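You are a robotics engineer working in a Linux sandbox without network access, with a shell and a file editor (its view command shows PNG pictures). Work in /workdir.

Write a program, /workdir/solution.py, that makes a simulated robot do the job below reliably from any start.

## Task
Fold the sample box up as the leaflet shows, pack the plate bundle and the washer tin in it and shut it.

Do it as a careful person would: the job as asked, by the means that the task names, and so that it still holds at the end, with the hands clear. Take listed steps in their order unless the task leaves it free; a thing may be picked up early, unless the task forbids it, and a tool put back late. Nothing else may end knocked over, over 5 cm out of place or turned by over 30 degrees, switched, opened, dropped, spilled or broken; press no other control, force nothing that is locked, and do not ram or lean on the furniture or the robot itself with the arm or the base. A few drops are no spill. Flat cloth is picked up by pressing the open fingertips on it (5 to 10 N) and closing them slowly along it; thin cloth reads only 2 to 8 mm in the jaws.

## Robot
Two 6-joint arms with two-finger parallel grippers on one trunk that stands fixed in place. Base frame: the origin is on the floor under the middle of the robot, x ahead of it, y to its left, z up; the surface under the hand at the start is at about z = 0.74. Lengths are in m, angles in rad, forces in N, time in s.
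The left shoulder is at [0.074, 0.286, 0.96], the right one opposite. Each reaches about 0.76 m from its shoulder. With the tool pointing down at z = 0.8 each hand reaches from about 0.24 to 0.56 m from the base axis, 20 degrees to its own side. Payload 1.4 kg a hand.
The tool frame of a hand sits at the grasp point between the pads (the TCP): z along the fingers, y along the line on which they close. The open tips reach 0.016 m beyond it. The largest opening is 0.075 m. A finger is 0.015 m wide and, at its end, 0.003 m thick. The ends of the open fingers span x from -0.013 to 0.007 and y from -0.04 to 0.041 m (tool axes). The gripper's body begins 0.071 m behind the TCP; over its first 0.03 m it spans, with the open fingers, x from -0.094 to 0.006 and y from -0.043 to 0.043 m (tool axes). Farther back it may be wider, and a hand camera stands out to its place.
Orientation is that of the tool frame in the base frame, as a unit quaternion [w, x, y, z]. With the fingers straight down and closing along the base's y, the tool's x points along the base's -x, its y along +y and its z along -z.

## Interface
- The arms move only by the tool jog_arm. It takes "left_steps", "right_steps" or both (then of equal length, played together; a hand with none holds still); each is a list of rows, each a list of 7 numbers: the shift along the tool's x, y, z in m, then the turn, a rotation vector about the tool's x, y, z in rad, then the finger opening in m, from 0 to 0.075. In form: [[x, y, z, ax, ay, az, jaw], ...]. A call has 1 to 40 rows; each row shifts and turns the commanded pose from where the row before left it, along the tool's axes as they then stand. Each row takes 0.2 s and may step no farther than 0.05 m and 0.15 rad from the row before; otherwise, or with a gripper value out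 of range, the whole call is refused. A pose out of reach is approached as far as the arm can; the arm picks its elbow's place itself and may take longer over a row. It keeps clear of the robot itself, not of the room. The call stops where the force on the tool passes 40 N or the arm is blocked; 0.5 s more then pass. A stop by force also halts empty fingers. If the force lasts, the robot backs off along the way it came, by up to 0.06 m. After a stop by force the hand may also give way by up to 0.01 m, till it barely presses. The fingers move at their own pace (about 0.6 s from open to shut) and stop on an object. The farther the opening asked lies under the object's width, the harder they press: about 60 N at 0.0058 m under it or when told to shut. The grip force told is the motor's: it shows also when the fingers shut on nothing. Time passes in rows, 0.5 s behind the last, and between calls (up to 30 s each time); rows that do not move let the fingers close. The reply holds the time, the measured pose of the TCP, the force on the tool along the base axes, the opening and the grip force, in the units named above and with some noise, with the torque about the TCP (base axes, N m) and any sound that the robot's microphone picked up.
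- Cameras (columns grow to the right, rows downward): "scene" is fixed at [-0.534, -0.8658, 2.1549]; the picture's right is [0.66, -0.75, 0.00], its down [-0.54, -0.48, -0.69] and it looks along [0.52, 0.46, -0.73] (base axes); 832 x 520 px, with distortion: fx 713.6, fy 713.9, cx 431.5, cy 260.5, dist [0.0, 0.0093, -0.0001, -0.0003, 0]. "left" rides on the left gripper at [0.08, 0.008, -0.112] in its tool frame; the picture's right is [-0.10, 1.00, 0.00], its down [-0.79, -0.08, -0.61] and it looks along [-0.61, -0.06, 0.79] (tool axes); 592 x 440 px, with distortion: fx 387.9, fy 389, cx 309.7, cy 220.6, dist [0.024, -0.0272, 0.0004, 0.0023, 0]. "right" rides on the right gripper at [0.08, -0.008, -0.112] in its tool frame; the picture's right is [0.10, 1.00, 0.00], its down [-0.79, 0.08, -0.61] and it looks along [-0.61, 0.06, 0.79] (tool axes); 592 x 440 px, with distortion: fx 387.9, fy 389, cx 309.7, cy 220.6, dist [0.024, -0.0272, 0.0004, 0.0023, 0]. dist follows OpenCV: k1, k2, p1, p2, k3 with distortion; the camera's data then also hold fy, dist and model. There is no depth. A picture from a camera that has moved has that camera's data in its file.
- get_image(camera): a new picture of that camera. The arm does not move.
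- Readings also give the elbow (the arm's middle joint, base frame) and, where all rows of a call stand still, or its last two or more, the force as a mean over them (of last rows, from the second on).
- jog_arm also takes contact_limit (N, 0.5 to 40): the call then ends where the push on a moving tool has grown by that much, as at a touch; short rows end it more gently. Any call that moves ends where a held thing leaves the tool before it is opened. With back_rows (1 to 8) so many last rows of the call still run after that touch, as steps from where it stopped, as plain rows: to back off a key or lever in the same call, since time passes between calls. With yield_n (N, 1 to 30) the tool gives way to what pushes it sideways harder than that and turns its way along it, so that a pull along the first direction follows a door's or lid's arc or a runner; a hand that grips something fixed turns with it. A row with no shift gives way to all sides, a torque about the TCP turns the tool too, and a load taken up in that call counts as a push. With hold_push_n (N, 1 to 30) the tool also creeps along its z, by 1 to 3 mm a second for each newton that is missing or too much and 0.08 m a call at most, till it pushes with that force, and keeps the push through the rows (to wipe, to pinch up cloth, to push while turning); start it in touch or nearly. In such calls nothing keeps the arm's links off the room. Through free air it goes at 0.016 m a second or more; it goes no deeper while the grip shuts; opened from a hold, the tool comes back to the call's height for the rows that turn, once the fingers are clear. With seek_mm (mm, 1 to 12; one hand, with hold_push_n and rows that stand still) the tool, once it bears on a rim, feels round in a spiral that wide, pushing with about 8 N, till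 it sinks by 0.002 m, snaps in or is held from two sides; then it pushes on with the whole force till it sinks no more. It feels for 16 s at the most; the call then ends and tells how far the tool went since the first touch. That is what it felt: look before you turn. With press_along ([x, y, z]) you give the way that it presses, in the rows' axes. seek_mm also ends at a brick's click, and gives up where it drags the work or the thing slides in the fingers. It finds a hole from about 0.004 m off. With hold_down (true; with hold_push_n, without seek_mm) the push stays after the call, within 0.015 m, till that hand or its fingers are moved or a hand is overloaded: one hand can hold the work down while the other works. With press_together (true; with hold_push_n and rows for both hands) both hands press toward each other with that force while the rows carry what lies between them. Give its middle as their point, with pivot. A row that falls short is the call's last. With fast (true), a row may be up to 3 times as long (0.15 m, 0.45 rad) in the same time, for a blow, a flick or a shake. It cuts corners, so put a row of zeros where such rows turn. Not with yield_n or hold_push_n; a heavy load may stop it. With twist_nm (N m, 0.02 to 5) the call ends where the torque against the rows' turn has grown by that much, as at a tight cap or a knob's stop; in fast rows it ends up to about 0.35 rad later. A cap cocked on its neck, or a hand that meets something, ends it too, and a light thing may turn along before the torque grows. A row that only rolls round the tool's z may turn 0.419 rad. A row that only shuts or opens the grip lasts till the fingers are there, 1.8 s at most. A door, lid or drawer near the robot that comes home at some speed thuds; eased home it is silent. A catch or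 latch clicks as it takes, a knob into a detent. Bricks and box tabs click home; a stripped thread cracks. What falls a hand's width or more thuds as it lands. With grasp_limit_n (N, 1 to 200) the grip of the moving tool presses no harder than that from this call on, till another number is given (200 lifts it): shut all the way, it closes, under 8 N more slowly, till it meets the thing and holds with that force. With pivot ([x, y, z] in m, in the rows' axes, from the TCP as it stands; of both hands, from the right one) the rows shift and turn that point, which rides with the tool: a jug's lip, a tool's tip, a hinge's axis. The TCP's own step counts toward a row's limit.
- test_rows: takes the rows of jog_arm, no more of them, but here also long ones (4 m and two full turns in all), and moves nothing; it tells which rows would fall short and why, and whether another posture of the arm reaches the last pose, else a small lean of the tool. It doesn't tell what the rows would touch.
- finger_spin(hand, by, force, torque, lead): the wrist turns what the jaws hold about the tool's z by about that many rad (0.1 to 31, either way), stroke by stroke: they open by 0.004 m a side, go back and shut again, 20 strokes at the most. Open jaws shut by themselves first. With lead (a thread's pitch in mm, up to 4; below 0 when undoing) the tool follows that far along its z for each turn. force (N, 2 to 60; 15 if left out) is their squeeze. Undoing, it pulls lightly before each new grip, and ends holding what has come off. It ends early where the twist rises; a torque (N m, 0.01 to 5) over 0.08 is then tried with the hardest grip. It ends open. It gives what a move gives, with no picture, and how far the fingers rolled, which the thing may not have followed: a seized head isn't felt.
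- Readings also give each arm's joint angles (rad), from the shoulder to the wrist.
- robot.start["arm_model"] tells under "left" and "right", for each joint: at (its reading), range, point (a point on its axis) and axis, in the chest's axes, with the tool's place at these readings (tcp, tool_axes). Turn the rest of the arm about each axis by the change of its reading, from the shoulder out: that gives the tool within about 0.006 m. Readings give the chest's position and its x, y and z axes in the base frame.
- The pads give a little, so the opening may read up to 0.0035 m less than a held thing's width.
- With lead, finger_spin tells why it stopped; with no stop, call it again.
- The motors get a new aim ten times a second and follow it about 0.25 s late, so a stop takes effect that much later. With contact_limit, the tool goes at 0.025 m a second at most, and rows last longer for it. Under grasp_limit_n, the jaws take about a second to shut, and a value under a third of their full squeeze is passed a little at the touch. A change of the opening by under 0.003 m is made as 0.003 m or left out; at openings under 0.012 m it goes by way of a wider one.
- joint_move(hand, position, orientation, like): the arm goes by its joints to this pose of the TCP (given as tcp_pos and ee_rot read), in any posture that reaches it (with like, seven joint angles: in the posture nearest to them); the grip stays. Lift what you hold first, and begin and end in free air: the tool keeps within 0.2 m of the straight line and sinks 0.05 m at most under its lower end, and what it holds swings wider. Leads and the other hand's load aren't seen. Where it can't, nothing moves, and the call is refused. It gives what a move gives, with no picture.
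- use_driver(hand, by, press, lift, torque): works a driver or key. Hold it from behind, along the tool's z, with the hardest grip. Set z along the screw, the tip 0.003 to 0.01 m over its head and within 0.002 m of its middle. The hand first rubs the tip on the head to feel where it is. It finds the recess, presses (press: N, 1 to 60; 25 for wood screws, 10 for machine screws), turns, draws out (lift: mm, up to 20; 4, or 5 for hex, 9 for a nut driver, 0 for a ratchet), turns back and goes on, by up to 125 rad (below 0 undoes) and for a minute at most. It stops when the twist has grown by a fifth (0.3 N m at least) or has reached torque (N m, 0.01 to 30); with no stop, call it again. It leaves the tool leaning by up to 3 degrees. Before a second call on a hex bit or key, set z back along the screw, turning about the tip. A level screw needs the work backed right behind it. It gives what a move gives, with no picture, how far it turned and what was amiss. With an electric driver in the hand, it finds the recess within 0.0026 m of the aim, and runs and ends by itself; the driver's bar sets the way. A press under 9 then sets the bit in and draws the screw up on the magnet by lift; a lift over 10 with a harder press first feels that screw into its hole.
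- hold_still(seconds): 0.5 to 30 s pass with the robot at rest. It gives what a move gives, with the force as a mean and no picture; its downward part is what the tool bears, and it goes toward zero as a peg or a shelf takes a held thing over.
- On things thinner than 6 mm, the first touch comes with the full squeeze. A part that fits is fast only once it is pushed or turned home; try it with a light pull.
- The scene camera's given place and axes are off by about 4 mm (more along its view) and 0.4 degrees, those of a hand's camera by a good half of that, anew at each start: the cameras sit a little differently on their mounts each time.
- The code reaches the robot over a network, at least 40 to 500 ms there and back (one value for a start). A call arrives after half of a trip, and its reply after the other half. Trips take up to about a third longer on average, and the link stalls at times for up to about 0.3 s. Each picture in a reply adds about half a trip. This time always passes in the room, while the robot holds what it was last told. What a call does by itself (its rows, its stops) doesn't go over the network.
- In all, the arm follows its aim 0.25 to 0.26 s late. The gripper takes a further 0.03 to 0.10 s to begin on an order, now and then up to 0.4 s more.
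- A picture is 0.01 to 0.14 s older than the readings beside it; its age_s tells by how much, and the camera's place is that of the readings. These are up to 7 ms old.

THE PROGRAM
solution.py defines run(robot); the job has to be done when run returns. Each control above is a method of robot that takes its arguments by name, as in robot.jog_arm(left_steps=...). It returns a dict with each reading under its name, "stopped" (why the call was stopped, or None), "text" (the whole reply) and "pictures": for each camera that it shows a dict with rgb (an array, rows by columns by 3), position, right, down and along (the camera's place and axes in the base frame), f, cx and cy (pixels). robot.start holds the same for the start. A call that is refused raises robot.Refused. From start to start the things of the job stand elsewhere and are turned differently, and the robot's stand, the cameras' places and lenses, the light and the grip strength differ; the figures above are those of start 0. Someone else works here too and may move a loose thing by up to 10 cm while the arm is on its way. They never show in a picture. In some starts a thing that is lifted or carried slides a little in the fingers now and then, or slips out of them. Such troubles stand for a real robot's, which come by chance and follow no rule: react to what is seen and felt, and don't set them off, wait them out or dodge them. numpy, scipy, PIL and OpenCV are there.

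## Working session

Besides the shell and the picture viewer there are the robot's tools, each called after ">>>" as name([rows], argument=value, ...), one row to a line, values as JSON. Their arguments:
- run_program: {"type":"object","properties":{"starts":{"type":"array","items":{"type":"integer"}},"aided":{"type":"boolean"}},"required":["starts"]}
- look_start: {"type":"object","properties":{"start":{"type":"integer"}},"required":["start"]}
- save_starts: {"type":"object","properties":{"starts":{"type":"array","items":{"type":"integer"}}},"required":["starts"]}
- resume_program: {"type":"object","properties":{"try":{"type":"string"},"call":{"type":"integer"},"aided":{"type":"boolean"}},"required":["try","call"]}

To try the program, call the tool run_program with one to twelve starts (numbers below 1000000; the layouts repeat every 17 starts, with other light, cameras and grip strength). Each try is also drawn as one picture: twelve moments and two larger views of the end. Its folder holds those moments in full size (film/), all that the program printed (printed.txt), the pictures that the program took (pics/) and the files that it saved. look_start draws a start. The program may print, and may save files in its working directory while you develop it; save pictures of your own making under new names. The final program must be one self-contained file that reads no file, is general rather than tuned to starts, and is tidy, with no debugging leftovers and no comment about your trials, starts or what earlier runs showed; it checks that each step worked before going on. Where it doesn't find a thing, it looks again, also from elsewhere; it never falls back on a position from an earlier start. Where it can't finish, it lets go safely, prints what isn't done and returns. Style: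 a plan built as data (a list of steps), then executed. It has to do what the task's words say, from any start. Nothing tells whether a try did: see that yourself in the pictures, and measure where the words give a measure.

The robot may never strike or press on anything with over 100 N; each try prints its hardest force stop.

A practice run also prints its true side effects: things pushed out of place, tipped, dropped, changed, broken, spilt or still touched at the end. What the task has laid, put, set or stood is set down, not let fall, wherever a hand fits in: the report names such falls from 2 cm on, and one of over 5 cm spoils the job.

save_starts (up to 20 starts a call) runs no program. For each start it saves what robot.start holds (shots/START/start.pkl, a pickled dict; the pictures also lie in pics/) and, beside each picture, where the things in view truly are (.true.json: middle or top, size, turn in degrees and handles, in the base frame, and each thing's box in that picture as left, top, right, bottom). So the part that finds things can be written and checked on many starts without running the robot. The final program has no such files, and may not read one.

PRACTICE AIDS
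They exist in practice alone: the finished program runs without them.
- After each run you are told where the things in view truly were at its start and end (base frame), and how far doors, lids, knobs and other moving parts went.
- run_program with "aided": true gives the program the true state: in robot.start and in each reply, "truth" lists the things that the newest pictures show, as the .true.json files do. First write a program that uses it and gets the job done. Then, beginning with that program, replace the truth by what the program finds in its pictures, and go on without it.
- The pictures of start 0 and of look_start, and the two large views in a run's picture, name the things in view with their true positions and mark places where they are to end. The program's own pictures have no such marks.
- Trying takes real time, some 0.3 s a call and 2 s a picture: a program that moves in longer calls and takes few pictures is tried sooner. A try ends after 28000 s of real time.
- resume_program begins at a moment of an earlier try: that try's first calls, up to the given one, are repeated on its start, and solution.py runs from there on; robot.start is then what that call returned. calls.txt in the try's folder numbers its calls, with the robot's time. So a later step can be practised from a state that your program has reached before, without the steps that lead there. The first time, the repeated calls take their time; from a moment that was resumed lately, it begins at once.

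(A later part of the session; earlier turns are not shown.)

```bash
cd /workdir; cat src/10_job.py
```

```text
# ---------------------------------------------------------------- the work

EASY = 12
ROOM_INSIDE = np.array([[-0.07, -0.062], [0.07, 0.076]])


def wrapped(angle, period=2 * np.pi):
    return (angle + period / 2) % period - period / 2


class Job:
    """Does the steps of a plan, and checks each in the pictures."""

    def __init__(self, robot):
        self.belief, self.room = Belief(robot.start), Room()
        self.rig = Rig(robot, self.belief)
        self.planner = Planner(self.rig, self.room)
        self.eyes = Eyes(self.rig, self.planner)
        self.station = self.zone = self.doubts = self.way_back = None
        self.packed, self.attempt = set(), 0

    # ---- strokes

    def pairs(self, roles, strokes):
        """Options for Planner.best_of: the hand at the box's 'front' or 'lid' end does each (stroke, the other hand's)."""
        front = 'left' if self.belief.sense > 0 else 'right'
        hands = [front if role == 'front' else OTHER[front] for role in roles]
        return [dict(zip((hand, OTHER[hand]), pair)) for hand in hands for pair in strokes]

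    def follow(self, stances, ways):
        """Leads the hands through {hand: keys} in step, staying where the first hand's keys say so."""
        (first, keys), rise = next(iter(ways.items())), 0.0
        stops = [number for number, key in enumerate(keys[:-1], 1) if key.then] + [len(keys)]
        for start, stop in zip([0] + stops, stops):
            self.rig.move({h: [shifted(self.planner.aim(stances[h], key), rise * Z) for key in way[start:stop]] for h, way in ways.items()})
            if keys[stop - 1].then == FEEL:
                rise = np.clip(self.rig.miss(first)[2], -0.004, 0.004)
            elif keys[stop - 1].then:
                self.rig.wait(keys[stop - 1].then)

    def take_places(self, strokes, stances):
        aims = {h: self.planner.aim(stances[h], stroke.keys[0]) for h, stroke in strokes.items()}
        self.planner.travel({**aims, **{h: PARK[h] for h in SIDE if h not in aims}})

    def prepare(self, options, may_slide=True):
        """Brings the hands to the start of the best option, after sliding the box to where one is easy if none is."""
        cost, strokes, stances = self.planner.best_of(options, self.belief.box())
        place = self.better_place(options, cost) if cost > EASY and may_slide else None
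        if place is not None:
            self.slide(place)
            cost, strokes, stances = self.planner.best_of(options, self.belief.box())
        if strokes is None:
            raise Failure('the hands find no room for it')
        self.take_places(strokes, stances)
        for hand in strokes:
            self.eyes.glance(hand)
        return strokes, stances

    def perform(self, strokes, stances):
        """One hand may hold the box first and let go last."""
        holds = {h: stroke for h, stroke in strokes.items() if stroke.leave}
        for hand, hold in holds.items():
            self.follow(stances, {hand: hold.keys})
        self.follow(stances, {h: stroke.keys for h, stroke in strokes.items() if h not in holds})
        for hand, hold in holds.items():
            self.follow(stances, {hand: hold.leave})

    def fold(self, options, expected):
        """Does the best of the options, after which some creases should have about these angles."""
        chosen = self.prepare(options)
        self.doubts = list(expected)
        self.perform(*chosen)
        self.belief.assume(expected, 0.15)

    # ---- where the box lies

    def outlines(self, places):
        """The box's outline at these places, as balls."""
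        points = apply(self.belief.box(places), box_outline(self.belief.shape)[EDGE_CUT][::2])
        return np.concatenate([points, 0 * points[..., :1]], -1)

    def crowding(self, places):
        """The cost of sliding the box to each of these places, for what it would come near on the way and there."""
        now = self.belief.x[:3]
        gaps = self.room.gap(self.outlines(now + np.linspace(0, 1, 6)[:, None, None] * (places - now)))
        return strain(gaps[1:].min(0) - min(0.005, gaps[0, 0] - 0.004), 0.004) + strain(gaps[-1], 0.03)

    def survey(self):
        """Finds everything, and chooses the station: the place where both hands get at all sides of the box."""
        self.eyes.survey()
        now, sense = self.belief.x[:3], self.belief.sense
        ideal = np.array([np.clip(self.room.edge + 0.125, 0.405, 0.43), 0.09 * sense, now[2] - wrapped(now[2], np.pi)])
        changes = grid(np.arange(-0.09, 0.031, 0.005), np.arange(-0.05, 0.051, 0.01), np.arange(-2, 3) * 0.08)
        cost = changes ** 2 @ [2500, 1500, 60] + self.crowding(ideal + changes)
        cost += 1.5 * ramp(self.room.item_gap(self.outlines(ideal + changes)), 0.05, 0.04)
        self.station = (ideal + changes)[cost.argmin()]
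        way = [self.room.from_blank(self.belief.box(place)) for place in np.linspace(now, self.station, 9)]
        self.zone = np.minimum(np.min(way, 0) - 0.012, way[-1] - 0.038)

    def better_place(self, options, cost):
        """A place near the station where one of the options is easier than this; None if there is none."""
        changes = grid((0, 0.015, -0.015, 0.03, -0.03), (0, 0.04, -0.04), (0, 0.2, -0.2))
        places = self.station + changes[np.argsort(changes ** 2 @ [2500, 400, 25], kind='stable')]
        loose = self.room.item_gap(self.outlines(places), self.packed)
        best = min(cost, IMPOSSIBLE) - 4, None
        for place in places[(self.crowding(places) < IMPOSSIBLE) & (loose > 0.01)][:20]:
            best = min(best, (self.planner.best_of(options, self.belief.box(place))[0], place), key=lambda b: b[0])
            if best[0] < EASY / 2:
                break
        return best[1]

    def distance_to(self, place):
        """How far the box's ends are from where they would be at a place."""
        ends = np.array([[0, -0.1, 0], [0, 0.22, 0]])
        return np.linalg.norm(apply(self.belief.box(place), ends) - apply(self.belief.box(), ends), axis=1).max()

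    def slide(self, place):
        """Slides the box to a place, a piece at a time."""
        for _ in range(6):
            far, shape = self.distance_to(place), self.belief.shape
            if far < 0.008:
                return
            goal = self.belief.x[:3] + (place - self.belief.x[:3]) / np.ceil(far / 0.085)
            move = inv(self.belief.box()) @ self.belief.box(goal)
            if shape['inner wall'] > 80:
                options = self.pairs(('front', 'lid'), [(towing(shape, move, 'front wall'),)])
            else:
                options = self.pairs(('front',), [(dragging(move, (x, -0.05)), dragging(move, (x, y))) for y in (0.22, 0.17) for x in (0, -0.055, 0.055)])
            chosen = self.prepare(options, may_slide=False)
            self.doubts = []
            self.perform(*chosen)
            self.belief.place(goal, 0.006, 0.025)
            self.take_stock()

    def bring_to_station(self):
        self.slide(self.station)

    # ---- folding

    def holds(self, spots, shape, force=22):
        return [holding(spot, list(PANELS)[panel_at(np.array(spot))], shape, force) for spot in spots]

    def pry(self, name, edge):
        strokes = [prying(self.belief.shape, name, edge, along, 44 + 4 * self.attempt) for along in (0, -0.03)]
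        self.fold(self.pairs(('front', 'lid'), strokes), {name: 14})

    def hoist(self, name, grips, end):
        strokes = [hoisting(self.belief.shape, name, *grip, angle) for angle in np.arange(end + 3 * self.attempt, 33, -4) for grip in grips]
        self.fold(self.pairs(('front', 'lid'), strokes), {name: 16})

    def sweep(self, name, role, along, end, press, spots):
        shape = self.belief.shape
        stroke = sweeping(shape, name, along, end, press, 8)
        self.fold(self.pairs((role,), [(stroke, hold) for hold in self.holds(spots, {**shape, name: end})]), {name: 0.57 * end})

    def tuck(self, ear, holders):
        shape, options = self.belief.shape, []
        for span in ((13, 115), (35, 115), (13, 85), (60, 115), (13, 62), (90, 115)):
            for role, spots in holders.items():
                options += self.pairs((role,), [(tucking(shape, ear, span), hold) for hold in self.holds(spots, shape, 12)])
        self.fold(options, {ear: 85})

    def roll(self):
        """Rolls the front wall over the ears, while the other hand sets first one side upright and then the other."""
        shape = self.belief.shape
        strokes, stances = self.prepare(self.pairs(('front',), [(rolling(shape, way), pinching(shape, 'far side', 0.045, 10)) for way in (1, -1)]))
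        (hand, stroke), (other, hold) = strokes.items()
        self.doubts = ['wall top']
        self.follow(stances, {other: hold.keys})
        self.follow(stances, {hand: stroke.keys[:ROLL_PAUSE]})
        self.follow(stances, {other: hold.leave})
        self.belief.assume({name: stroke.keys[ROLL_PAUSE - 1].shape[name] for name in FRONT})
        rest = Stroke(stroke.keys[ROLL_PAUSE - 1:], stances[hand][None], np.zeros(1), tuple(PANELS))
        holds = [pinching(self.belief.shape, 'near side', along, 12) for along in (0.045, 0.06)]
        _, strokes, stances = self.planner.best_of([{hand: rest, other: hold} for hold in holds], self.belief.box())
        if strokes is None:
            raise Failure('the other hand finds no room at the near side')
        self.planner.travel({other: self.planner.aim(stances[other], strokes[other].keys[0])})
        self.follow(stances, {other: strokes[other].keys})
        self.follow(stances, {hand: stroke.keys[ROLL_PAUSE:-2]})
        thickness = self.rig.grip(hand, 0.0, 8, grasp_limit_n=50)
        self.rig.grip(hand, stroke.keys[-2].jaw, 5, grasp_limit_n=200)
        self.follow(stances, {hand: stroke.keys[-2:]})
        self.follow(stances, {other: strokes[other].leave})
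        self.belief.assume({name: 90 for name in FRONT + ('near side', 'far side', 'near front ear', 'far front ear')}, 0.04)
        if not 0.005 < thickness < WALL + 0.004:
            raise Failure('the inner wall did not go in')

    def latch(self):
        self.fold(self.pairs(('front',), [(latching(self.belief.shape),)]), {name: 90 for name in FRONT})
        self.packed.add('tabs')

    def lid_holds(self, angle):
        shape = self.belief.shape
        return [pinching(shape, 'front wall', along, 8, lid_at(shape, angle)) for along in (-0.03, 0.03, -0.055, 0.055)]

    def lift_lid(self):
        strokes = [raising(self.belief.shape, wing) for wing in ('near wing', 'far wing')]
        self.fold(self.pairs(('lid',), [(stroke, hold) for stroke in strokes for hold in self.lid_holds(50)]), {'back wall': 20, 'lid': 0})

    def tip_lid(self):
        stroke = tipping(self.belief.shape)
        self.fold(self.pairs(('lid',), [(stroke, hold) for hold in self.lid_holds(112)]), {'back wall': 50, 'lid': 8})

    def shut(self):
        self.fold(self.pairs(('lid',), [shutting(self.belief.shape)]), {'back wall': 89, 'lid': 92})
        self.belief.assume({'flap': 87, 'near wing': 92, 'far wing': 92}, 0.03)

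    # ---- the things to pack

    def beside_box(self, place):
        """A place on the table in the box's frame."""
        T = inv(self.belief.box()) @ on_table(place)
        return np.array([T[0, 3], T[1, 3], np.arctan2(T[1, 0], T[0, 0])])

    def gripping(self, hand, name):
        return abs(self.rig.opening(hand) - ITEMS[name].across + 0.001) < 0.006

    def pick_up(self, name, goals, height):
        """Takes an item in such a way that it can be set down at one of the goals; gives the stances and the keys left."""
        self.eyes.find_item(name)
        start, round_one = self.beside_box(self.room.items[name]), len(ITEMS[name].turns) == 1
        strokes = [(carrying(name, start, goal, turn, height),) for goal in goals
                   for turn in sorted((0, 0.8, -0.8, 1.6, -1.6) if round_one else wrapped(goal[2] - start[2] + np.array([0, np.pi])), key=abs)]
        _, strokes, stances = self.planner.best_of(self.pairs(('lid', 'front'), strokes), self.belief.box())
        if strokes is None:
            raise Failure('no hand gets at the ' + name)
        self.take_places(strokes, stances)
        (hand, stroke), = strokes.items()
        seen = self.eyes.spot(name, [self.eyes.sight(hand)], self.room.items[name])
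        change = self.beside_box(self.room.items[name]) - start
        turn = 0.0 if round_one else wrapped(change[2], np.pi)
        if not seen or np.linalg.norm(change[:2]) > 0.025 or abs(turn) > 0.3:
            raise Failure('the %s is not where it was' % name)
        keys = [key._replace(point=key.point + change * [1, 1, 0], tilt=key.tilt + turn * Z) for key in stroke.keys[:4]]
        self.follow(stances, {hand: keys[:3]})
        self.rig.grip(hand, 0.0, 8, grasp_limit_n=60)
        if not self.gripping(hand, name):
            raise Failure('the fingers missed the ' + name)
        self.rig.carrying, self.way_back = hand, (name, [self.planner.aim(stances[hand], key) for key in keys])
        del self.room.items[name]
        self.follow(stances, {hand: keys[3:]})
        return stances, stroke.keys[4:]

    def carry(self, name, goals, height):
        stances, keys = self.pick_up(name, goals, height)
        hand = self.rig.carrying
        self.planner.travel({hand: self.planner.aim(stances[hand], keys[0])})
        if height:
            self.eyes.glance(hand)
        if not self.gripping(hand, name):
            raise Failure('the %s has slipped out' % name)
        self.follow(stances, {hand: keys[:3]})
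        self.rig.carrying = None
        self.rig.grip(hand, keys[3].jaw, 5, grasp_limit_n=200)
        self.follow(stances, {hand: keys[3:]})
        self.room.items[name] = np.r_[apply(self.belief.box(), keys[3].point)[:2], 0]
        self.eyes.find_item(name)

    def in_the_way(self, name):
        if name not in self.room.items:
            return 1
        return -self.room.lookup(self.zone, *self.room.item_outline(name)[:, :2].T).min()

    def clear_away(self, name):
        """Moves an item to the nearest free spot out of the blank's way."""
        room, (x, y) = self.room, Room.POINTS[:, :2].T
        if name not in room.items:
            return self.eyes.find_item(name)
        size = np.hypot(ITEMS[name].length, ITEMS[name].across) / 2
        reach = np.min([np.linalg.norm((Room.POINTS - shoulder(hand))[:, :2], axis=1) for hand in SIDE], 0)
        free = (room.lookup(self.zone, x, y) > size + 0.012) & (x > room.edge + size + 0.02) & (np.abs(reach - 0.38) < 0.14)
        balls = np.c_[Room.POINTS, np.full(len(x), size)][:, None]
        free &= (room.gap(balls) > 0.025) & (room.item_gap(balls, (name,)) > 0.03)
        spots = Room.POINTS[free, :2]
        spots = spots[np.argsort(np.linalg.norm(spots - room.items[name][:2], axis=1))][:200:40]
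        self.carry(name, [self.beside_box(np.r_[spot, room.items[name][2]]) for spot in spots], 0.0)

    def pack(self, name):
        self.doubts = []
        self.carry(name, [np.array(ITEMS[name].berth)], CARD)
        self.take_stock()
        points = apply(inv(self.belief.box()), self.room.item_outline(name))[:, :2]
        if (points > ROOM_INSIDE[0]).all() and (points < ROOM_INSIDE[1]).all():
            self.packed.add(name)

    # ---- carrying a plan out

    def take_stock(self):
        """Looks at the box if it was touched since the last look."""
        if self.doubts is not None and self.station is not None:
            names = ['wall top' if name in FRONT else 'lid' if name == 'back wall' else name for name in self.doubts]
            self.eyes.look(list(dict.fromkeys(names)))
        self.doubts = None

    def put_back(self):
        """Sets a carried item down where it was taken."""
        hand, (name, aims) = self.rig.carrying, self.way_back
        if self.gripping(hand, name):
            with suppress(Failure):
                self.planner.travel({hand: aims[3]})
                self.rig.move({hand: [aims[2]._replace(jaw=0.0, force=aims[3].force)]})
            with suppress(Failure):
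                down = apply(self.rig.aim[hand].pose, END)[2] - TABLE
                self.rig.move({hand: [shifted(self.rig.aim[hand]._replace(force=NONE, step=0.005), -down * Z)]})
        self.rig.carrying = None

    def withdraw(self):
        """Lets go, and draws the fingers back along their length."""
        rig = self.rig
        rig.settle()
        if rig.carrying:
            self.put_back()
        for hand in SIDE:
            with suppress(Failure):
                if rig.reading[hand + '_finger_force'] > 3:
                    rig.grip(hand, min(rig.opening(hand) + 0.025, 0.075), grasp_limit_n=200)
                for _ in range(4):
                    aim = rig.aim[hand]
                    if apply(aim.pose, END)[2] < TABLE + 0.08 or self.planner.work_gap(self.planner.resting(hand), self.belief.box()) < 0.025:
                        rig.move({hand: [shifted(aim._replace(step=0.012), 0.03 * unit(0.5 * Z - aim.pose[:3, 2]))]})
        self.doubts = self.doubts or []

    def achieve(self, step, plan):
        """Tries a step till the pictures show it done; the longer that takes, the more of its slack is granted."""
        for attempt in range(step.tries + 1):
            try:
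                self.take_stock()
                if step.shortfall(self) <= step.slack * ramp(attempt, 1, 3):
                    return True
                if attempt < step.tries:
                    for need in plan:
                        if need.title in step.needs and need.shortfall(self) > need.slack:
                            self.achieve(need, plan)
                    self.attempt = min(attempt, 2)
                    step.action(self, *step.arguments)
            except Failure as failure:
                print('%s: %s' % (step.title, failure))
                self.withdraw()
        return False


# ---------------------------------------------------------------- the plan

Step = namedtuple('Step', 'title action arguments shortfall slack needs tries', defaults=(0, (), 5))
Step.__doc__ = """What a Job is to do; by how much it is not yet done, and how much of that will do if need be;
and the earlier steps that have to hold still."""


def short_of(degrees, *creases):
    return lambda job: degrees - sum(job.belief.shape[name] for name in creases)


def make_plan():
    plan = [Step('find the blank', Job.survey, (), lambda job: job.station is None, tries=2)]
    plan += [Step('move the %s aside' % name, Job.clear_away, (name,), lambda job, name=name: job.in_the_way(name), 0.02) for name in ITEMS]
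    plan += [Step('slide the blank into reach', Job.bring_to_station, (), lambda job: job.distance_to(job.station) - 0.01, 0.02)]

    on_base = ((0.02, 0.06), (-0.02, 0.06), (0, 0.11))
    across = [('far side', handle, (holder, 0.021)) for handle, holder in ((-0.03, 0.03), (-0.03, 0), (0.03, -0.03))]
    plan += [Step('crack the far side', Job.pry, ('far side', 'near side'), short_of(9, 'far side'), 3),
             Step('stand the far side up', Job.sweep, ('far side', 'front', -0.03, 140, 20, on_base), short_of(72, 'far side'), 8, ('crack the far side',)),
             Step('crack the near side', Job.hoist, ('near side', across, 46), short_of(9, 'near side'), 3, ('stand the far side up',)),
             Step('stand the near side up', Job.sweep, ('near side', 'front', -0.03, 140, 20, on_base), short_of(72, 'near side'), 8, ('crack the near side',))]

    for end, holders in (('back', {'front': ((0, 0.26),), 'lid': ((0, -0.11),)}), ('front', {'front': ((0, 0.11),)})):
        for side in ('far', 'near'):
            ear = '%s %s ear' % (side, end)
            plan += [Step('turn the %s in' % ear, Job.tuck, (ear, holders), short_of(68, ear), 10, ('stand the %s side up' % side,))]

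    by_a_side = [(side, 0.045, (0, 0.032)) for side in ('near side', 'far side')]
    plan += [Step('crack the front wall', Job.hoist, ('front wall', by_a_side, 42), short_of(8, *FRONT), 3),
             Step('roll the front wall over', Job.roll, (), short_of(250, *FRONT), 0,
                  ('turn the far front ear in', 'turn the near front ear in', 'crack the front wall')),
             Step('press its tabs home', Job.latch, (), lambda job: 'tabs' not in job.packed or short_of(250, *FRONT)(job), 0, ('roll the front wall over',))]

    for wing, side, along, spots in (('far wing', 'near side', 0.02, ((0.02, 0.16), (0.04, 0.16), (0, 0.11))),
                                     ('near wing', 'far side', 0, ((-0.02, 0.17), (-0.04, 0.16), (0, 0.11)))):
        plan += [Step('crack the ' + wing, Job.hoist, (wing, [(side, 0.035, (y, 0.021)) for y in (-0.02, 0.01)], 46), short_of(8, wing), 3),
                 Step('fold the ' + wing, Job.sweep, (wing, 'lid', along, 168, 0, spots), short_of(91, wing), 4, ('crack the ' + wing,))]
    plan += [Step('crack the flap', Job.hoist, ('flap', [(side, 0.035, (0, 0.021)) for side in ('near side', 'far side')], 38), short_of(8, 'flap'), 3),
             Step('fold the flap', Job.sweep, ('flap', 'lid', -0.035, 102, 0, ((0, 0.11), (0, 0.16))), short_of(52, 'flap'), 10, ('crack the flap',)),
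             Step('crack the back wall', Job.lift_lid, (), short_of(12, 'back wall', 'lid'), 4),
             Step('stand the back wall up', Job.tip_lid, (), short_of(38, 'back wall'), 10, ('crack the back wall',))]

    plan += [Step('pack the ' + name, Job.pack, (name,), lambda job, name=name: name not in job.packed, tries=6) for name in ITEMS]
    return plan + [Step('shut the lid', Job.shut, (), short_of(176, 'back wall', 'lid'), 2)]


def execute(job, plan):
    """Does the steps in turn; gives those that are not done."""
    for number, step in enumerate(plan):
        if not job.achieve(step, plan):
            return plan[number:]
    return []


def run(robot):
    job = Job(robot)
    left_undone = execute(job, make_plan())
    with suppress(Failure):
        job.planner.travel(PARK)
    print('Not done: ' + '; '.join(step.title for step in left_undone) if left_undone else 'The box is folded, packed and shut.')
```

```bash
cd /workdir; cat src/09_strokes.py
```

```text
# ---------------------------------------------------------------- strokes
# A crease holds about 0.2 N m and springs back to six tenths of how far it was bent, so each is overfolded and held.
# No finger gets under a flat panel, so each is first cracked: held down while the rest of the blank is tipped up.

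LEANS = np.arange(-0.7, 0.75, 0.1)
SLOW = 0.0035
WALL = 0.0096


def on_panel(shape, name, along, out, depth=0.0):
    """A point of a panel, given from its crease's middle: along +x or +y, outward, and toward the inner face."""
    panel = PANELS[name]
    return apply(panel_poses(shape)[name], panel.hinge + along * np.abs(crease_axis(name)) + out * panel.out + depth * Z)


def panel_ways(shape, name):
    """The way toward a panel's far edge, and the way it moves when folded on."""
    R = panel_poses(shape)[name][:3, :3]
    return R @ PANELS[name].out, R @ Z


def stances(closing, leans=LEANS, swivels=(0,), cants=(0,)):
    """Tool orientations that close along a level way: leaning in the fingers' plane, swivelled about the
    upright and canted sideways, each either way round, with how far they are from upright."""
    way, lean, swivel, cant = grid((1, -1), leans, swivels, cants).T[..., None]
    found = rot(swivel * Z) @ frame(-Z + 0 * way, np.cross(Z, closing) * way) @ rot(lean * Y) @ rot(cant * X)
    return found, (0.5 * lean ** 2 + 2 * cant ** 2 + 8 * swivel ** 2 * (np.ptp(swivels) < 1))[:, 0]


def edge_stances(out):
    found, costs = stances(out, swivels=(-0.1, 0, 0.1))
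    return found, costs + 30 * np.maximum(0, found[:, 2, 0] - 0.35)


def any_stances():
    return stances(X, swivels=np.arange(0, 3.1, 0.26))


def above(key, height):
    return key._replace(point=key.point + height * Z, force=NONE, step=0.02, then=0)


def landing(key, height=0.07):
    """Keys that set the fingers down gently at a key."""
    return [above(key, height), above(key, 0.01), key._replace(force=NONE, step=SLOW, then=0), key]


def holding(point, panel, shape, force=22, jaw=0.05):
    """Presses a panel on the table with the open fingers, while the box takes this shape."""
    keys = landing(Key(np.r_[point[:2], CARD], jaw, -force * Z))
    return Stroke(keys[:-1] + [keys[-1]._replace(shape=shape)], *any_stances(), (panel,), [keys[2], keys[0]])


def pinching(shape, wall, along, force, then=None):
    """Pinches a wall, sets it upright and presses the box down by it."""
    upright, thick, wide = {**shape, wall: 90}, *((WALL, 0.04) if wall == 'front wall' else (CARD, 0.06))
    key = Key(on_panel(upright, wall, along, width(wall) - 0.022, (thick - CARD) / 2), wide)
    shut = key._replace(jaw=thick - 0.002, shape=upright)
    keys = [above(key, 0.065), key, key._replace(jaw=0.03), key._replace(jaw=0.018), shut, shut, shut._replace(force=-force * Z, shape=then or upright)]
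    return Stroke(keys, *stances(PANELS[wall].out), FRONT if wall == 'front wall' else (wall,), [shut, key._replace(jaw=0.04), above(key._replace(jaw=0.04), 0.065)])


def prying(shape, name, edge, along, end):
    """Cracks a crease of the flat blank: tips the blank up by a finger pressed against the opposite edge."""
    axis, out, length = crease_axis(edge), PANELS[edge].out, width(edge)

    def bent(angle):
        return {**shape, name: angle, edge: 0, 'held': name}

    def key(angle, reach, force, step, then=0):
        point = on_panel(bent(angle), edge, along, reach, -CARD / 2)
        return Key(point, 0.045, force, out, (0.6 * np.radians(angle) - 0.15) * axis, bent(angle), step, then)

    def lifting(share, lift, step, then=0):
        outward, onward = panel_ways(bent(share * end), edge)
        return key(share * end, length, -6 * outward + lift * onward, step, then)

    keys = landing(key(0, length + 0.009, -3 * Z, 0.02, FEEL)) + [key(0, length, -2 * Z - 6 * out, 0.005)]
    keys += [lifting(0.08, 0.5, 0.003), lifting(0.35, 2, 0.007), lifting(0.7, 2, 0.007), lifting(1, 2, 0.007, 7),
             lifting(0.7, 0.6, 0.012), lifting(0.4, 0, 0.012), key(0.35 * end, length + 0.015, NONE, 0.012)]
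    return (Stroke(keys + [above(keys[-1], 0.05)], *edge_stances(out), (edge, 'base')),
            holding(on_panel(bent(0), name, along, 0.021), name, bent(end), jaw=0.03))


def hoisting(shape, name, handle, along, spot, end):
    """Cracks a crease: tips the box up by a side that stands."""
    def bent(angle):
        return {**shape, name: angle, 'held': name}

    def grip(angle, depth=0.024):
        return on_panel(bent(angle), handle, along, width(handle) - depth)

    def key(share, jaw, pull=0.0, depth=0.024, step=0.008, then=0):
        angle = share * end
        way = (grip(angle + 1) - grip(angle)) / np.radians(1)
        turn = panel_poses(bent(angle))[handle][:3, :3] @ rot(-np.pi / 2 * crease_axis(handle))
        return Key(grip(angle, depth), jaw, pull * (0.25 * way / (way @ way) + 0.4 * Z), NONE, rotvec(turn), bent(angle), step, then)

    keys = [key(0, 0.04, depth=-0.04, step=0.02), key(0, 0.04, step=0.02), key(0, 0.001), key(0, 0.001),
            key(0.35, 0.001, 1), key(0.7, 0.001, 1), key(1, 0.001, 0.7, then=7), key(0.65, 0.001, 0.3), key(0.3, 0.001),
            key(0.3, 0.04), key(0.3, 0.04), key(0.3, 0.04, depth=-0.04, step=0.02)]
    found, costs = stances(PANELS[handle].out)
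    return (Stroke(keys, found, costs + max(38 - end, 0) / 2 + max(42 - end, 0) / 8, (handle,)),
            holding(on_panel(bent(0), name, *spot), name, bent(end), 20, 0.03))


def sweep_keys(bent, name, along, angles, lever, lean, jaws, finger):
    """A finger goes under a cracked panel's edge and leads it through these angles."""
    axis, out, keys = crease_axis(name), PANELS[name].out, []
    for angle in angles:
        outward, onward = panel_ways(bent(angle), name)
        rise = np.arctan2(outward[2], outward @ out) % (2 * np.pi)
        tilt = np.interp(rise, [1.6, 2.2], [lean, 0])
        way = -outward if rise + tilt > np.pi / 2 else rot(-tilt * axis) @ -Z
        point = on_panel(bent(angle), name, along, width(name), -CARD / 2) + np.interp(rise, [0.4, 1, 1.6], [0.008, 0.015, 0.013]) * way
        push = np.interp(rise, [0.55, 1.1], [0.2, 0]) / lever
        key = Key(np.maximum(point, [-1, -1, 0]), np.interp(angle, *jaws), (0.125 + 0.12 * angle / 135) / lever * onward - push * outward,
                  finger * out, -tilt * axis, bent(angle), 0.007)
        if not keys and angle < 40:
            keys = landing(key._replace(point=point * [1, 1, 0] + 0.012 * out, force=-2 * Z, step=0.02, then=FEEL))
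            key = key._replace(point=point * [1, 1, 0], force=-Z - push * out, step=0.005)
        elif not keys:
            beside = key._replace(point=point + 0.012 * out)
            keys = [above(beside, 0.06), above(beside, 0)]
        keys.append(key)
    return keys


def sweeping(shape, name, along, end, press, seconds):
    """Folds a cracked panel over, presses on it and lets it come back."""
    start = max(shape[name], 5)
    keys = sweep_keys(lambda angle: {**shape, name: angle}, name, along, np.r_[start, np.linspace(start + 10, end, 11)],
                      width(name), 0.2, ([70, 125], [0.045, 0.02]), 1)
    last = keys[-1]._replace(then=seconds)
    back = [key._replace(force=NONE) for key in keys[-1:-4:-1]]
    keys += [last._replace(force=-press * (Z + 0.25 * PANELS[name].out)) if press else last] + back + [above(back[-1], 0.06)]
    return Stroke(keys, *edge_stances(PANELS[name].out), (name, PANELS[name].parent))


def tucking(shape, ear, span, end=150):
    """Turns an ear of a standing side inward with the narrow edge of the shut fingers, low down; over this span of
    its angles the hand turns with it."""
    side = PANELS[ear].parent
    upward, along = np.sign(crease_axis(ear) @ PANELS[side].out), -0.017 * PANELS[side].out[0]

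    def key(angle, force=0.0, depth=-0.0055, then=0):
        bent = {**shape, ear: angle}
        point = np.minimum(on_panel(bent, ear, along, 0.043, depth), [1, 1, 0.016])
        turn = np.radians(np.clip(angle, *span) - 90) * upward * Z
        return Key(point, 0.0, force * panel_ways(bent, ear)[1] * [1, 1, 0], NONE, turn, bent, 0.01, then)

    start = min(shape[ear], 90)
    first, last = key(start, depth=-0.028), key(0.58 * end, depth=-0.014)
    keys = [above(first, 0.06), first] + [key(angle, 3 if angle < 45 else 1.2) for angle in np.linspace(start + 10, end, 9)[:-1]]
    keys += [key(end, 1.2, then=2), last, above(last, 0.06)]
    found, costs = stances(X, np.arange(-2, 3) * 0.15, np.arange(-2, 3) * 0.2, (-0.15, 0, 0.15, 0.3, -0.3))
    fingers = (rot(first.tilt) @ found)[:, :, 2]
    leading = [fingers @ PANELS[side].out * -1, fingers @ PANELS[ear].out * -1]
    costs = costs + sum(3 * np.maximum(0, 0.003 * span[0] - lead) for lead in leading) + 1 - np.ptp(span) / 102
    ahead = found[:, :, 0] @ PANELS[ear].out < 0
    return Stroke(keys, found[ahead], costs[ahead], (ear, side))


ROLL_PAUSE = -8


def rolling(shape, way):
    """Lifts the front wall by the inner wall's edge and rolls that over and down, till both lie between the fingers."""
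    def bent(angle):
        bend = max(angle - 90, 0) / 2
        return {**shape, 'front wall': angle - 2 * bend, 'wall top': bend, 'inner wall': bend}

    def key(point, jaw, force, state):
        return Key(np.r_[0.042 * way, point], jaw, np.array(force, float), Y, NONE, state, 0.007)

    def over(state, force, away=0.0):
        return key(on_panel(state, 'inner wall', 0, 0.037, -CARD / 2 - away)[1:], 0.055, force, state)

    start = sum(shape[name] for name in FRONT)
    if start < 75:
        keys = sweep_keys(bent, 'inner wall', 0.042 * way, np.r_[max(start, 6), np.linspace(start + 10, 90, 6)], 0.117, 0.45, ([25, 80], [0, 0.055]), -1)
    else:
        keys = [above(over(shape, NONE, 0.015), 0.06), over(shape, NONE, 0.015), over(shape, (0, 1.5, -1))]
    keys += [over(bent(angle), force) for angle, force in ((120, (0, 3, -1.7)), (140, (0, 2.4, -3)), (160, (0, 1.5, -4.2))) if angle > min(start + 20, 150)]
    keys += [key(point, jaw, force, bent(angle)) for angle, point, jaw, force in (
        (180, (-0.039, 0.058), 0.055, (0, 0, -5.5)), (200, (-0.041, 0.042), 0.05, (0, -1, -6)), (230, (-0.044, 0.025), 0.044, (0, -2, -6)),
        (240, (-0.057, 0.024), 0.03, (0, -1, -4)), (245, (-0.063, 0.024), 0.03, (0, 0, -2)))]
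    free = keys[-1]._replace(force=NONE, shape=bent(270))
    keys += [keys[-1]._replace(jaw=0.03), free, above(free, 0.06)._replace(step=0.01)]
    found, costs = stances(Y, (-0.42, 0.42), (-0.08, 0, 0.08))
    used = (found[:, 2, 0] > 0) & (found[:, 0, 0] * way > 0)
    return Stroke(keys, found[used], costs[used], FRONT + ('near front ear', 'far front ear'))


def latching(shape):
    """Presses the inner wall's two tabs home."""
    keys = []
    for x in (0.035, -0.035):
        key = Key(np.array([x, -0.0775, 0.059]), 0.0, -25 * Z, shape=shape)
        keys += [above(key, 0.035), key._replace(force=-3 * Z, step=0.005), key._replace(then=0.5), key._replace(force=NONE), above(key, 0.035)]
    return Stroke(keys, *stances(Y), FRONT)


def lid_at(shape, angle):
    """The shape with the lid turned this far from the table: the back wall goes first."""
    lid = max(shape['lid'], angle - 90)
    return {**shape, 'back wall': angle - lid, 'lid': lid}


def raising(shape, wing, end=50):
    """Cracks the back wall's crease: lifts the lid by a wing."""
    def bent(angle):
        return {**lid_at(shape, angle), wing: 95}

    def grip(angle, depth=0.022):
        return on_panel(bent(angle), wing, 0, width(wing) - depth)

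    def key(angle, jaw, pull=0.0, depth=0.022, step=0.012, then=0):
        way = (grip(angle + 1) - grip(angle)) / np.radians(1)
        turn = rot(np.radians(angle - 25) * X) @ rot(np.radians(5) * crease_axis(wing))
        return Key(grip(angle, depth), jaw, pull * 0.25 * way / (way @ way), NONE, rotvec(turn), bent(angle), step, then)

    start, rest = shape['back wall'] + shape['lid'], 0.45 * end
    keys = [key(start, 0.075, depth=-0.04, step=0.02), key(start, 0.075, step=0.02), key(start, 0.03), key(start, 0.001), key(start, 0.001)]
    keys += [key(angle, 0.001, 1, then=4 * (angle == end)) for angle in np.linspace(start + 12, end, 4)]
    keys += [key(0.7 * end, 0.001), key(rest, 0.001), key(rest, 0.04), key(rest, 0.075), key(rest, 0.075, depth=-0.04, step=0.02)]
    return Stroke(keys, *stances(PANELS[wing].out), (wing,))


def lid_key(shape, angle, push=None):
    """The shut fingers lead the lid near its front edge."""
    bent = lid_at(shape, angle)
    outward, onward = panel_ways(bent, 'lid')
    tilt = np.interp(angle, [90, 130], [0.3, 0])
    way = -outward if np.radians(angle) + tilt > np.pi / 2 else rot(-tilt * X) @ -Z
    point = on_panel(bent, 'lid', 0.025, width('lid') + CARD / 2, -CARD / 2) + np.interp(angle, [120, 150], [0.022, 0.035]) * way
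    push = np.interp(angle, [80, 100, 150], [0.8, 1.6, 1.2]) if push is None else push
    return Key(point + 0.003 * Y * (angle < 150), 0.0, push * onward - np.interp(angle, [30, 70], [1.5, 0]) * outward, NONE, -tilt * X, bent, 0.012)


def lid_keys(shape, end):
    start = min(shape['back wall'] + shape['lid'], end - 2)
    first = lid_key(shape, start)
    behind = first._replace(point=first.point + 0.02 * Y)
    return [above(behind, 0.08), above(behind, 0), first] + [lid_key(shape, angle) for angle in np.linspace(start, end, 2 + int((end - start) / 11))[1:]]


def lid_stances():
    return stances(Y, swivels=(-0.2, 0, 0.2))


def tipping(shape, end=112):
    """Folds the back wall up by the lid, and lets it come back."""
    keys = lid_keys(shape, end)
    back = [lid_key({**shape, 'lid': 0.3 * (end - 90)}, angle)._replace(force=NONE) for angle in (95, 80, 65, 52)]
    keys += [keys[-1]._replace(then=6)] + back + [back[-1]._replace(point=back[-1].point + [0, 0.035, 0.02])]
    return Stroke(keys, *lid_stances(), ('lid', 'flap'))


def shutting(shape):
    """One hand leads the lid down while the other pushes the flap in behind the front wall."""
    def flap_key(angle, flap, push, away=0.0):
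        bent = {**lid_at(shape, angle), 'flap': flap}
        return Key(on_panel(bent, 'flap', -0.02, 0.031, -0.0035 - away), 0.0, push * panel_ways(bent, 'flap')[1], NONE, NONE, bent, 0.008)

    loose = max(shape['flap'], 58)
    steps = [(135, loose, 0, 0.045), (150, loose, 0, 0.025), (150, loose, 0, 0.003), (152, 85, 2), (154, 106, 4), (159, 106, 4), (164, 106, 4), (167, 106, 4)]
    lid, flap = lid_keys(shape, 124), [flap_key(*step) for step in steps]
    flap = [flap[0]._replace(shape=key.shape, step=0.02) for key in lid] + flap
    lid += [lid_key(shape, step[0]) for step in steps] + [lid_key(shape, *step) for step in ((169, 2), (175, 2.5), (180, 3), (180, 5), (180, 0))]
    lid.append(above(lid[-1], 0.06))
    away = [flap[-1]._replace(point=flap[-1].point + shift, force=NONE) for shift in ([0, -0.02, 0.012], [0, -0.04, 0.03])]
    flap += [away[min(i, 1)]._replace(shape={**key.shape, 'flap': 90}) for i, key in enumerate(lid[len(flap):])]
    slopes, swings, rolls = grid((0.7, 0.8, 0.9), np.arange(-2, 3) * 0.25, np.arange(12) * np.pi / 6).T[..., None]
    pokes = frame(np.sin(slopes) * (rot(swings * Z) @ Y) - np.cos(slopes) * Z, Z) @ rot(rolls * Z)
    return (Stroke([key._replace(shape=other.shape) for key, other in zip(lid, flap)], *lid_stances(), ('lid', 'flap')),
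            Stroke(flap, pokes, ((slopes - 0.8) ** 2 + 0.5 * swings ** 2)[:, 0], ('base',)))


def dragging(move, spot, force=9):
    """Slides the flat blank by the fingers' friction; move is its new pose in its own frame."""
    start, turn = np.r_[spot, CARD], rotvec(move[:3, :3])
    way = unit(apply(move, start) - start)
    end = Key(apply(move, start) + 0.003 * way, 0.05, -force * Z, NONE, turn, None, 0.008)
    keys, pull = landing(Key(start, 0.05, -force * Z)), force * (0.55 * way - Z)
    return Stroke(keys + [keys[-1]._replace(force=pull), end._replace(force=pull), end, above(end, 0.004), above(end, 0.07)], *any_stances(), ('base', 'lid'))


def towing(shape, move, wall):
    """Slides the box by a wall that stands."""
    grip = pinching(shape, wall, 0, 0)
    moved = [key._replace(point=apply(move, key.point), tilt=rotvec(move[:3, :3]), step=0.008) for key in grip.leave]
    return Stroke(grip.keys + moved, grip.stances, grip.costs, tuple(PANELS))


def carrying(name, start, goal, turn, height):
    """Picks an item up at one place (x, y, yaw) and sets it down, turned by so much, at another."""
    item = ITEMS[name]
    pick = Key(np.r_[start[:2], 0.003], 0.075, NONE, NONE, -turn * Z, None, 0.006)
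    put = Key(np.r_[goal[:2], height + 0.0035], 0.0, item.weight * Z, NONE, NONE, None, 0.004)
    loose = put._replace(jaw=item.across + 0.012, force=NONE)
    keys = [above(pick, 0.08), above(pick, 0.02), pick, above(pick, 0.08)._replace(jaw=0.0, force=put.force, step=0.012),
            above(put, 0.11)._replace(force=put.force), above(put, 0.012)._replace(force=put.force, step=0.012), put, loose, above(loose, 0.1)]
    return Stroke(keys, *stances(rot(goal[2] * Z) @ Y), (name,))
```

```bash
cd /workdir; cat src/03_card.py src/06_rig.py
```

```text
# ---------------------------------------------------------------- the box
# Its frame has the origin in the middle of the base, y toward the lid and x toward the robot.

CARD = 0.003
Panel = namedtuple('Panel', 'parent hinge out outline')


def flat_blank():
    """Each panel with a point of its crease, the way from there to its far edge, and its outline (drawn in mm)."""
    def both(half):
        return half + [(-x, y) for x, y in half[::-1]]

    drawn = {'base': (None, (0, 0), (0, 1), both([(86.5, -81.6), (86.5, 81.6)])),
             'front wall': ('base', (0, -81.6), (0, -1), both([(87.5, -81.6), (87.5, -136.7)])),
             'wall top': ('front wall', (0, -136.7), (0, -1), both([(86, -136.7), (84.6, -143.3)])),
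             'inner wall': ('wall top', (0, -143.3), (0, -1), both([(84.6, -143.3), (81.3, -198.2), (65, -198.2),
                                                                    (62.5, -201.5), (33.5, -201.5), (31, -198.2)])),
             'back wall': ('base', (0, 81.6), (0, 1), both([(83.3, 81.6), (83.3, 136.6)])),
             'lid': ('back wall', (0, 136.6), (0, 1), both([(83.3, 136.6), (83.3, 289.6)])),
             'flap': ('lid', (0, 289.6), (0, 1), both([(77.5, 289.6), (66, 336)]))}
    side = [(86.5, -78.2), (141.8, -78.2), (141.8, 78.2), (86.5, 78.2)]
    wing = [(82.2, 143.5), (90, 145), (98, 150.5), (108, 159), (116, 170), (129.5, 194), (129.5, 265), (82.2, 282.5)]
    ear = [(89.5, 78.2), (89.5, 138.3), (131, 138.3), (140.3, 119.5), (140.3, 78.2)]
    for s, which in ((1, 'near'), (-1, 'far')):
        drawn[which + ' side'] = 'base', (86.5 * s, 0), (s, 0), np.multiply(side, (s, 1))
        drawn[which + ' wing'] = 'lid', (82.2 * s, 213), (s, 0), np.multiply(wing, (s, 1))
        for e, end in ((-1, 'front'), (1, 'back')):
            drawn['%s %s ear' % (which, end)] = which + ' side', (114.9 * s, 78.2 * e), (0, e), np.multiply(ear, (s, e))
    return {name: Panel(parent, np.r_[np.array(hinge) / 1000, CARD / 2], np.r_[out, 0.0], np.array(outline) / 1000)
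            for name, (parent, hinge, out, outline) in drawn.items()}


PANELS = flat_blank()
CREASES = list(PANELS)[1:]
FRONT = ('front wall', 'wall top', 'inner wall')


def crease_axis(name):
    return np.cross(PANELS[name].out, Z)


def width(name):
    panel = PANELS[name]
    return 0.057 if name == 'inner wall' else ((panel.outline - panel.hinge[:2]) @ panel.out[:2]).max()


def panel_poses(shape):
    """For each panel, what carries its points from the flat blank to the box folded by {crease: degrees};
    the panel named under 'held' stays on the table."""
    poses = {'base': np.eye(4)}
    for name in CREASES:
        R = rot(np.radians(shape.get(name, 0.0))[..., None] * crease_axis(name))
        poses[name] = poses[PANELS[name].parent] @ pose(R, PANELS[name].hinge - R @ PANELS[name].hinge)
    back = inv(poses[shape.get('held', 'base')])
    return {name: back @ T for name, T in poses.items()}


def stacked_poses(shape):
    return np.stack(np.broadcast_arrays(*panel_poses(shape).values()), -3)


def panel_blocks(box, shape):
    blocks = []
    for name, T in panel_poses(shape).items():
        low, high = PANELS[name].outline.min(0), PANELS[name].outline.max(0)
        blocks.append((box @ T @ pose(p=np.r_[(low + high) / 2, CARD / 2]), np.r_[(high - low) / 2, CARD / 2]))
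    return blocks


def blank_drawing():
    """The flat blank at 0.5 mm a cell, each panel filled with its number."""
    drawing = np.full((1400, 1400), -1, np.int32)
    for number, panel in enumerate(PANELS.values()):
        cv2.fillPoly(drawing, [np.round(panel.outline * 2000 + 700).astype(np.int32)], number)
    return drawing


DRAWING = blank_drawing()


def panel_at(points):
    cells = np.clip(points[..., :2] * 2000 + 700.5, 0, 1399).astype(int)
    return DRAWING[cells[..., 1], cells[..., 0]]


def outline_points(step):
    """Points along all panels' outlines: where, which way is out, whose they are, and whether the edge is a cut one."""
    found = []
    for number, panel in enumerate(PANELS.values()):
        corners, following = panel.outline, np.roll(panel.outline, -1, 0)
        sense = np.sign((corners[:, 0] * following[:, 1] - corners[:, 1] * following[:, 0]).sum())
        for a, b in zip(corners, following):
            count = int(np.linalg.norm(b - a) / step)
            out = sense * np.cross(np.r_[unit(b - a), 0], Z)
            found += [(np.r_[a + (b - a) * (i + 0.5) / count, CARD / 2], out, number) for i in range(count)]
    points, outs, owners = (np.array(column) for column in zip(*found))
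    return points, outs, owners, panel_at(points + 0.001 * outs) < 0


EDGE, EDGE_OUT, EDGE_OWNER, EDGE_CUT = outline_points(0.007)


def box_outline(shape):
    """The outline points of the folded box, in its frame."""
    return (stacked_poses(shape)[EDGE_OWNER] @ np.c_[EDGE, np.ones(len(EDGE))][..., None])[:, :3, 0]


# ---------------------------------------------------------------- moving the arms

MOST_LEAD = 0.1, 0.29
Aim = namedtuple('Aim', 'pose jaw force at step', defaults=(NONE, END, 0.02))


def tips_at(R, point, across=0.0):
    """The tool pose that puts the finger ends (or the point that far across them) there."""
    return pose(R, point - R @ END - R[..., 1] * np.asarray(across)[..., None])


def shifted(aim, shift):
    return aim._replace(pose=pose(p=shift) @ aim.pose)


def blend(A, B, share):
    """Poses between A and B; the finger ends go straight."""
    R = A[:3, :3] @ rot(share[:, None] * rotvec(A[:3, :3].T @ B[:3, :3]))
    a, b = apply(A, END), apply(B, END)
    return tips_at(R, a + share[:, None] * (b - a))


def lead(hand, q, force, at):
    """How far the joints must be asked beyond their places for a point of the tool to exert a force, and what share
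    of the force they can be asked for."""
    frames = chain(hand, q)
    point = frames[6][..., :3, 3] + (frames[6][..., :3, :3] @ at[..., None])[..., 0]
    extra = torques(frames, point, force) * (1 / STIFFNESS + FLEX)
    change = fk(hand, q + extra) - frames[6]
    far, turned = np.linalg.norm(change[..., :3, 3], axis=-1), np.linalg.norm(change[..., :3, :3], axis=(-1, -2)) / np.sqrt(2)
    share = 1 / np.maximum(1, np.maximum(far / MOST_LEAD[0], turned / MOST_LEAD[1]))
    return extra * share[..., None], share


def joint_paths(ways):
    """Postures, a row apart, that lead each hand of {hand: [postures]} through its own, all ending together."""
    marks = {h: np.r_[0, np.cumsum(np.abs(np.diff(qs, axis=0) * [1.4, 1.4, 1.4, 1, 1, 1]).max(1) + 1e-6)] for h, qs in ways.items()}
    share = np.linspace(0, 1, 2 + int(max(m[-1] for m in marks.values()) / 0.12))
    return {h: np.stack([np.interp(share * marks[h][-1], marks[h], q) for q in np.transpose(qs)], 1) for h, qs in ways.items()}


class Rig:
    """Moves the soft arms to true poses: it asks for as much more as friction and the wanted force take up."""

    def __init__(self, robot, belief):
        self.robot, self.belief, self.reading, self.carrying = robot, belief, robot.start, None
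        self.jaw = {h: min(0.075, self.opening(h)) for h in SIDE}
        self.sent, self.q, self.lag, self.aim = {}, {}, {}, {}
        self.settle()

    def opening(self, hand):
        return self.reading[hand + '_grip_width']

    def joints(self, hand):
        return ik(hand, read_pose(self.reading, hand))[0]

    def tool(self, hand):
        load = STIFFNESS * (ik(hand, self.sent[hand])[0] - self.joints(hand))
        return self.belief.tool(hand, self.joints(hand) - FLEX * load)

    def miss(self, hand):
        """How far the working finger's end is from where it is meant to be."""
        aim = self.aim[hand]
        return apply(self.tool(hand), aim.at) - apply(aim.pose, aim.at)

    def anchor(self, hand):
        """Makes the commanded pose that of the readings."""
        T = self.sent[hand] = read_pose(self.reading, hand)
        x, y, z, w = Rotation.from_matrix(T[:3, :3]).as_quat()
        with suppress(self.robot.Refused):
            self.reading = self.robot.joint_move(hand=hand, position=T[:3, 3].tolist(), orientation=[w, x, y, z])

    def settle(self):
        """Takes the arms as they stand."""
        for h in SIDE:
            self.anchor(h)
            self.q[h], self.lag[h] = ik(h, self.sent[h])[0], np.zeros(6)
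            self.aim[h] = Aim(self.belief.tool(h, self.q[h]), self.jaw[h])

    def commands(self, hand, qs, loads):
        out = []
        for q, extra in zip(qs, lead(hand, qs, loads[:, :3], loads[:, 3:])[0]):
            self.lag[hand] = np.clip(self.lag[hand] + 4 * (q - self.q[hand]), -DEAD_BAND, DEAD_BAND)
            self.q[hand] = q
            out.append(np.clip(q + extra + self.lag[hand], LIMITS[:, 0] + 0.01, LIMITS[:, 1] - 0.01))
        return fk(hand, np.array(out))

    def rows(self, goals):
        """Splits {hand: [(pose, opening)]} into rows: the goal's number, {hand: row} and {hand: pose after it}."""
        at = {h: self.sent[h] for h in goals}
        for number, goal in enumerate(zip(*goals.values())):
            steps = [as_vector(inv(at[h]) @ T) for h, (T, _) in zip(goals, goal)]
            count = 1 + int(max(max(np.linalg.norm(s[:3]) / 0.045, np.linalg.norm(s[3:]) / 0.14) for s in steps))
            for poses in zip(*(blend(at[h], T, np.arange(1, count + 1) / count) for h, (T, _) in zip(goals, goal))):
                row = {h: as_vector(inv(at[h]) @ T).tolist() + [float(jaw)] for h, T, (_, jaw) in zip(goals, poses, goal)}
                at = dict(zip(goals, poses))
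                yield number, row, at

    def send(self, goals, **options):
        """Commands {hand: [(pose, opening)]}. A stop because card left a grip drops the push of both hands;
        that is taken up again."""
        rows = list(self.rows(goals))
        for first in range(0, len(rows), 40):
            part = rows[first:first + 40]
            self.reading = self.robot.jog_arm(**{h + '_steps': [row[h] for _, row, _ in part] for h in goals}, **options)
            why = self.reading['stopped'] or ('out of reach' if 'out of reach' in self.reading['text'] else None)
            stop_row = re.search(r'in row (\d+)', why or '')
            number, row, at = part[min(int(stop_row.group(1)), len(part)) - 1 if stop_row else -1]
            for h in goals:
                self.sent[h], self.jaw[h] = at[h], row[h][6]
            if why and 'left the tool' in why and not self.carrying:
                pushes = {h: [(self.sent[h], self.jaw[h])] * 2 for h in SIDE}
                for h in SIDE:
                    self.anchor(h)
                self.send(pushes)
                return self.send({h: goal[number:] for h, goal in goals.items()}, **options)
            if why:
                self.settle()
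                raise Failure('an arm was stopped: ' + why)

    def move(self, ways, **options):
        """Leads the hands through {hand: [aims]} in straight lines, in step with each other."""
        poses, jaws, loads = ({h: [] for h in ways} for _ in range(3))
        at = dict(self.aim)
        for aims in zip(*ways.values()):
            count = np.ceil(max(max(np.linalg.norm(apply(aim.pose, END) - apply(at[h].pose, END)) / aim.step,
                                    np.linalg.norm(as_vector(inv(at[h].pose) @ aim.pose)[3:]) / 0.12,
                                    np.linalg.norm(aim.force - at[h].force) / 3, 1) for h, aim in zip(ways, aims)))
            share = np.arange(1, count + 1) / count
            for h, aim in zip(ways, aims):
                now, at[h] = at[h], aim
                poses[h] += list(blend(now.pose, aim.pose, share))
                jaws[h] += list(now.jaw + share * (aim.jaw - now.jaw))
                loads[h] += list(np.linspace(np.r_[now.force, now.at], np.r_[aim.force, aim.at], len(share) + 1)[1:])
        postures = {h: self.belief.joints(h, np.array(poses[h])) for h in ways}
        if min(margin.min() for _, margin in postures.values()) < 0:
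            raise Failure('a hand cannot reach')
        self.aim = at
        self.send({h: list(zip(self.commands(h, postures[h][0], np.array(loads[h])), jaws[h])) for h in ways}, **options)

    def swing(self, paths, aims):
        """Leads the hands by their joints along {hand: postures} to {hand: aim}."""
        self.aim = {**self.aim, **aims}
        self.send({h: [(T, aims[h].jaw) for T in self.commands(h, qs[1:], np.zeros((len(qs) - 1, 6)))] for h, qs in paths.items()})

    def grip(self, hand, jaw, rows=4, **options):
        """Opens or shuts the fingers where they stand."""
        self.aim[hand] = self.aim[hand]._replace(jaw=jaw)
        self.send({hand: [(self.sent[hand], jaw)] * rows}, **options)
        return self.opening(hand)

    def wait(self, seconds):
        self.reading = self.robot.hold_still(seconds=seconds)
```

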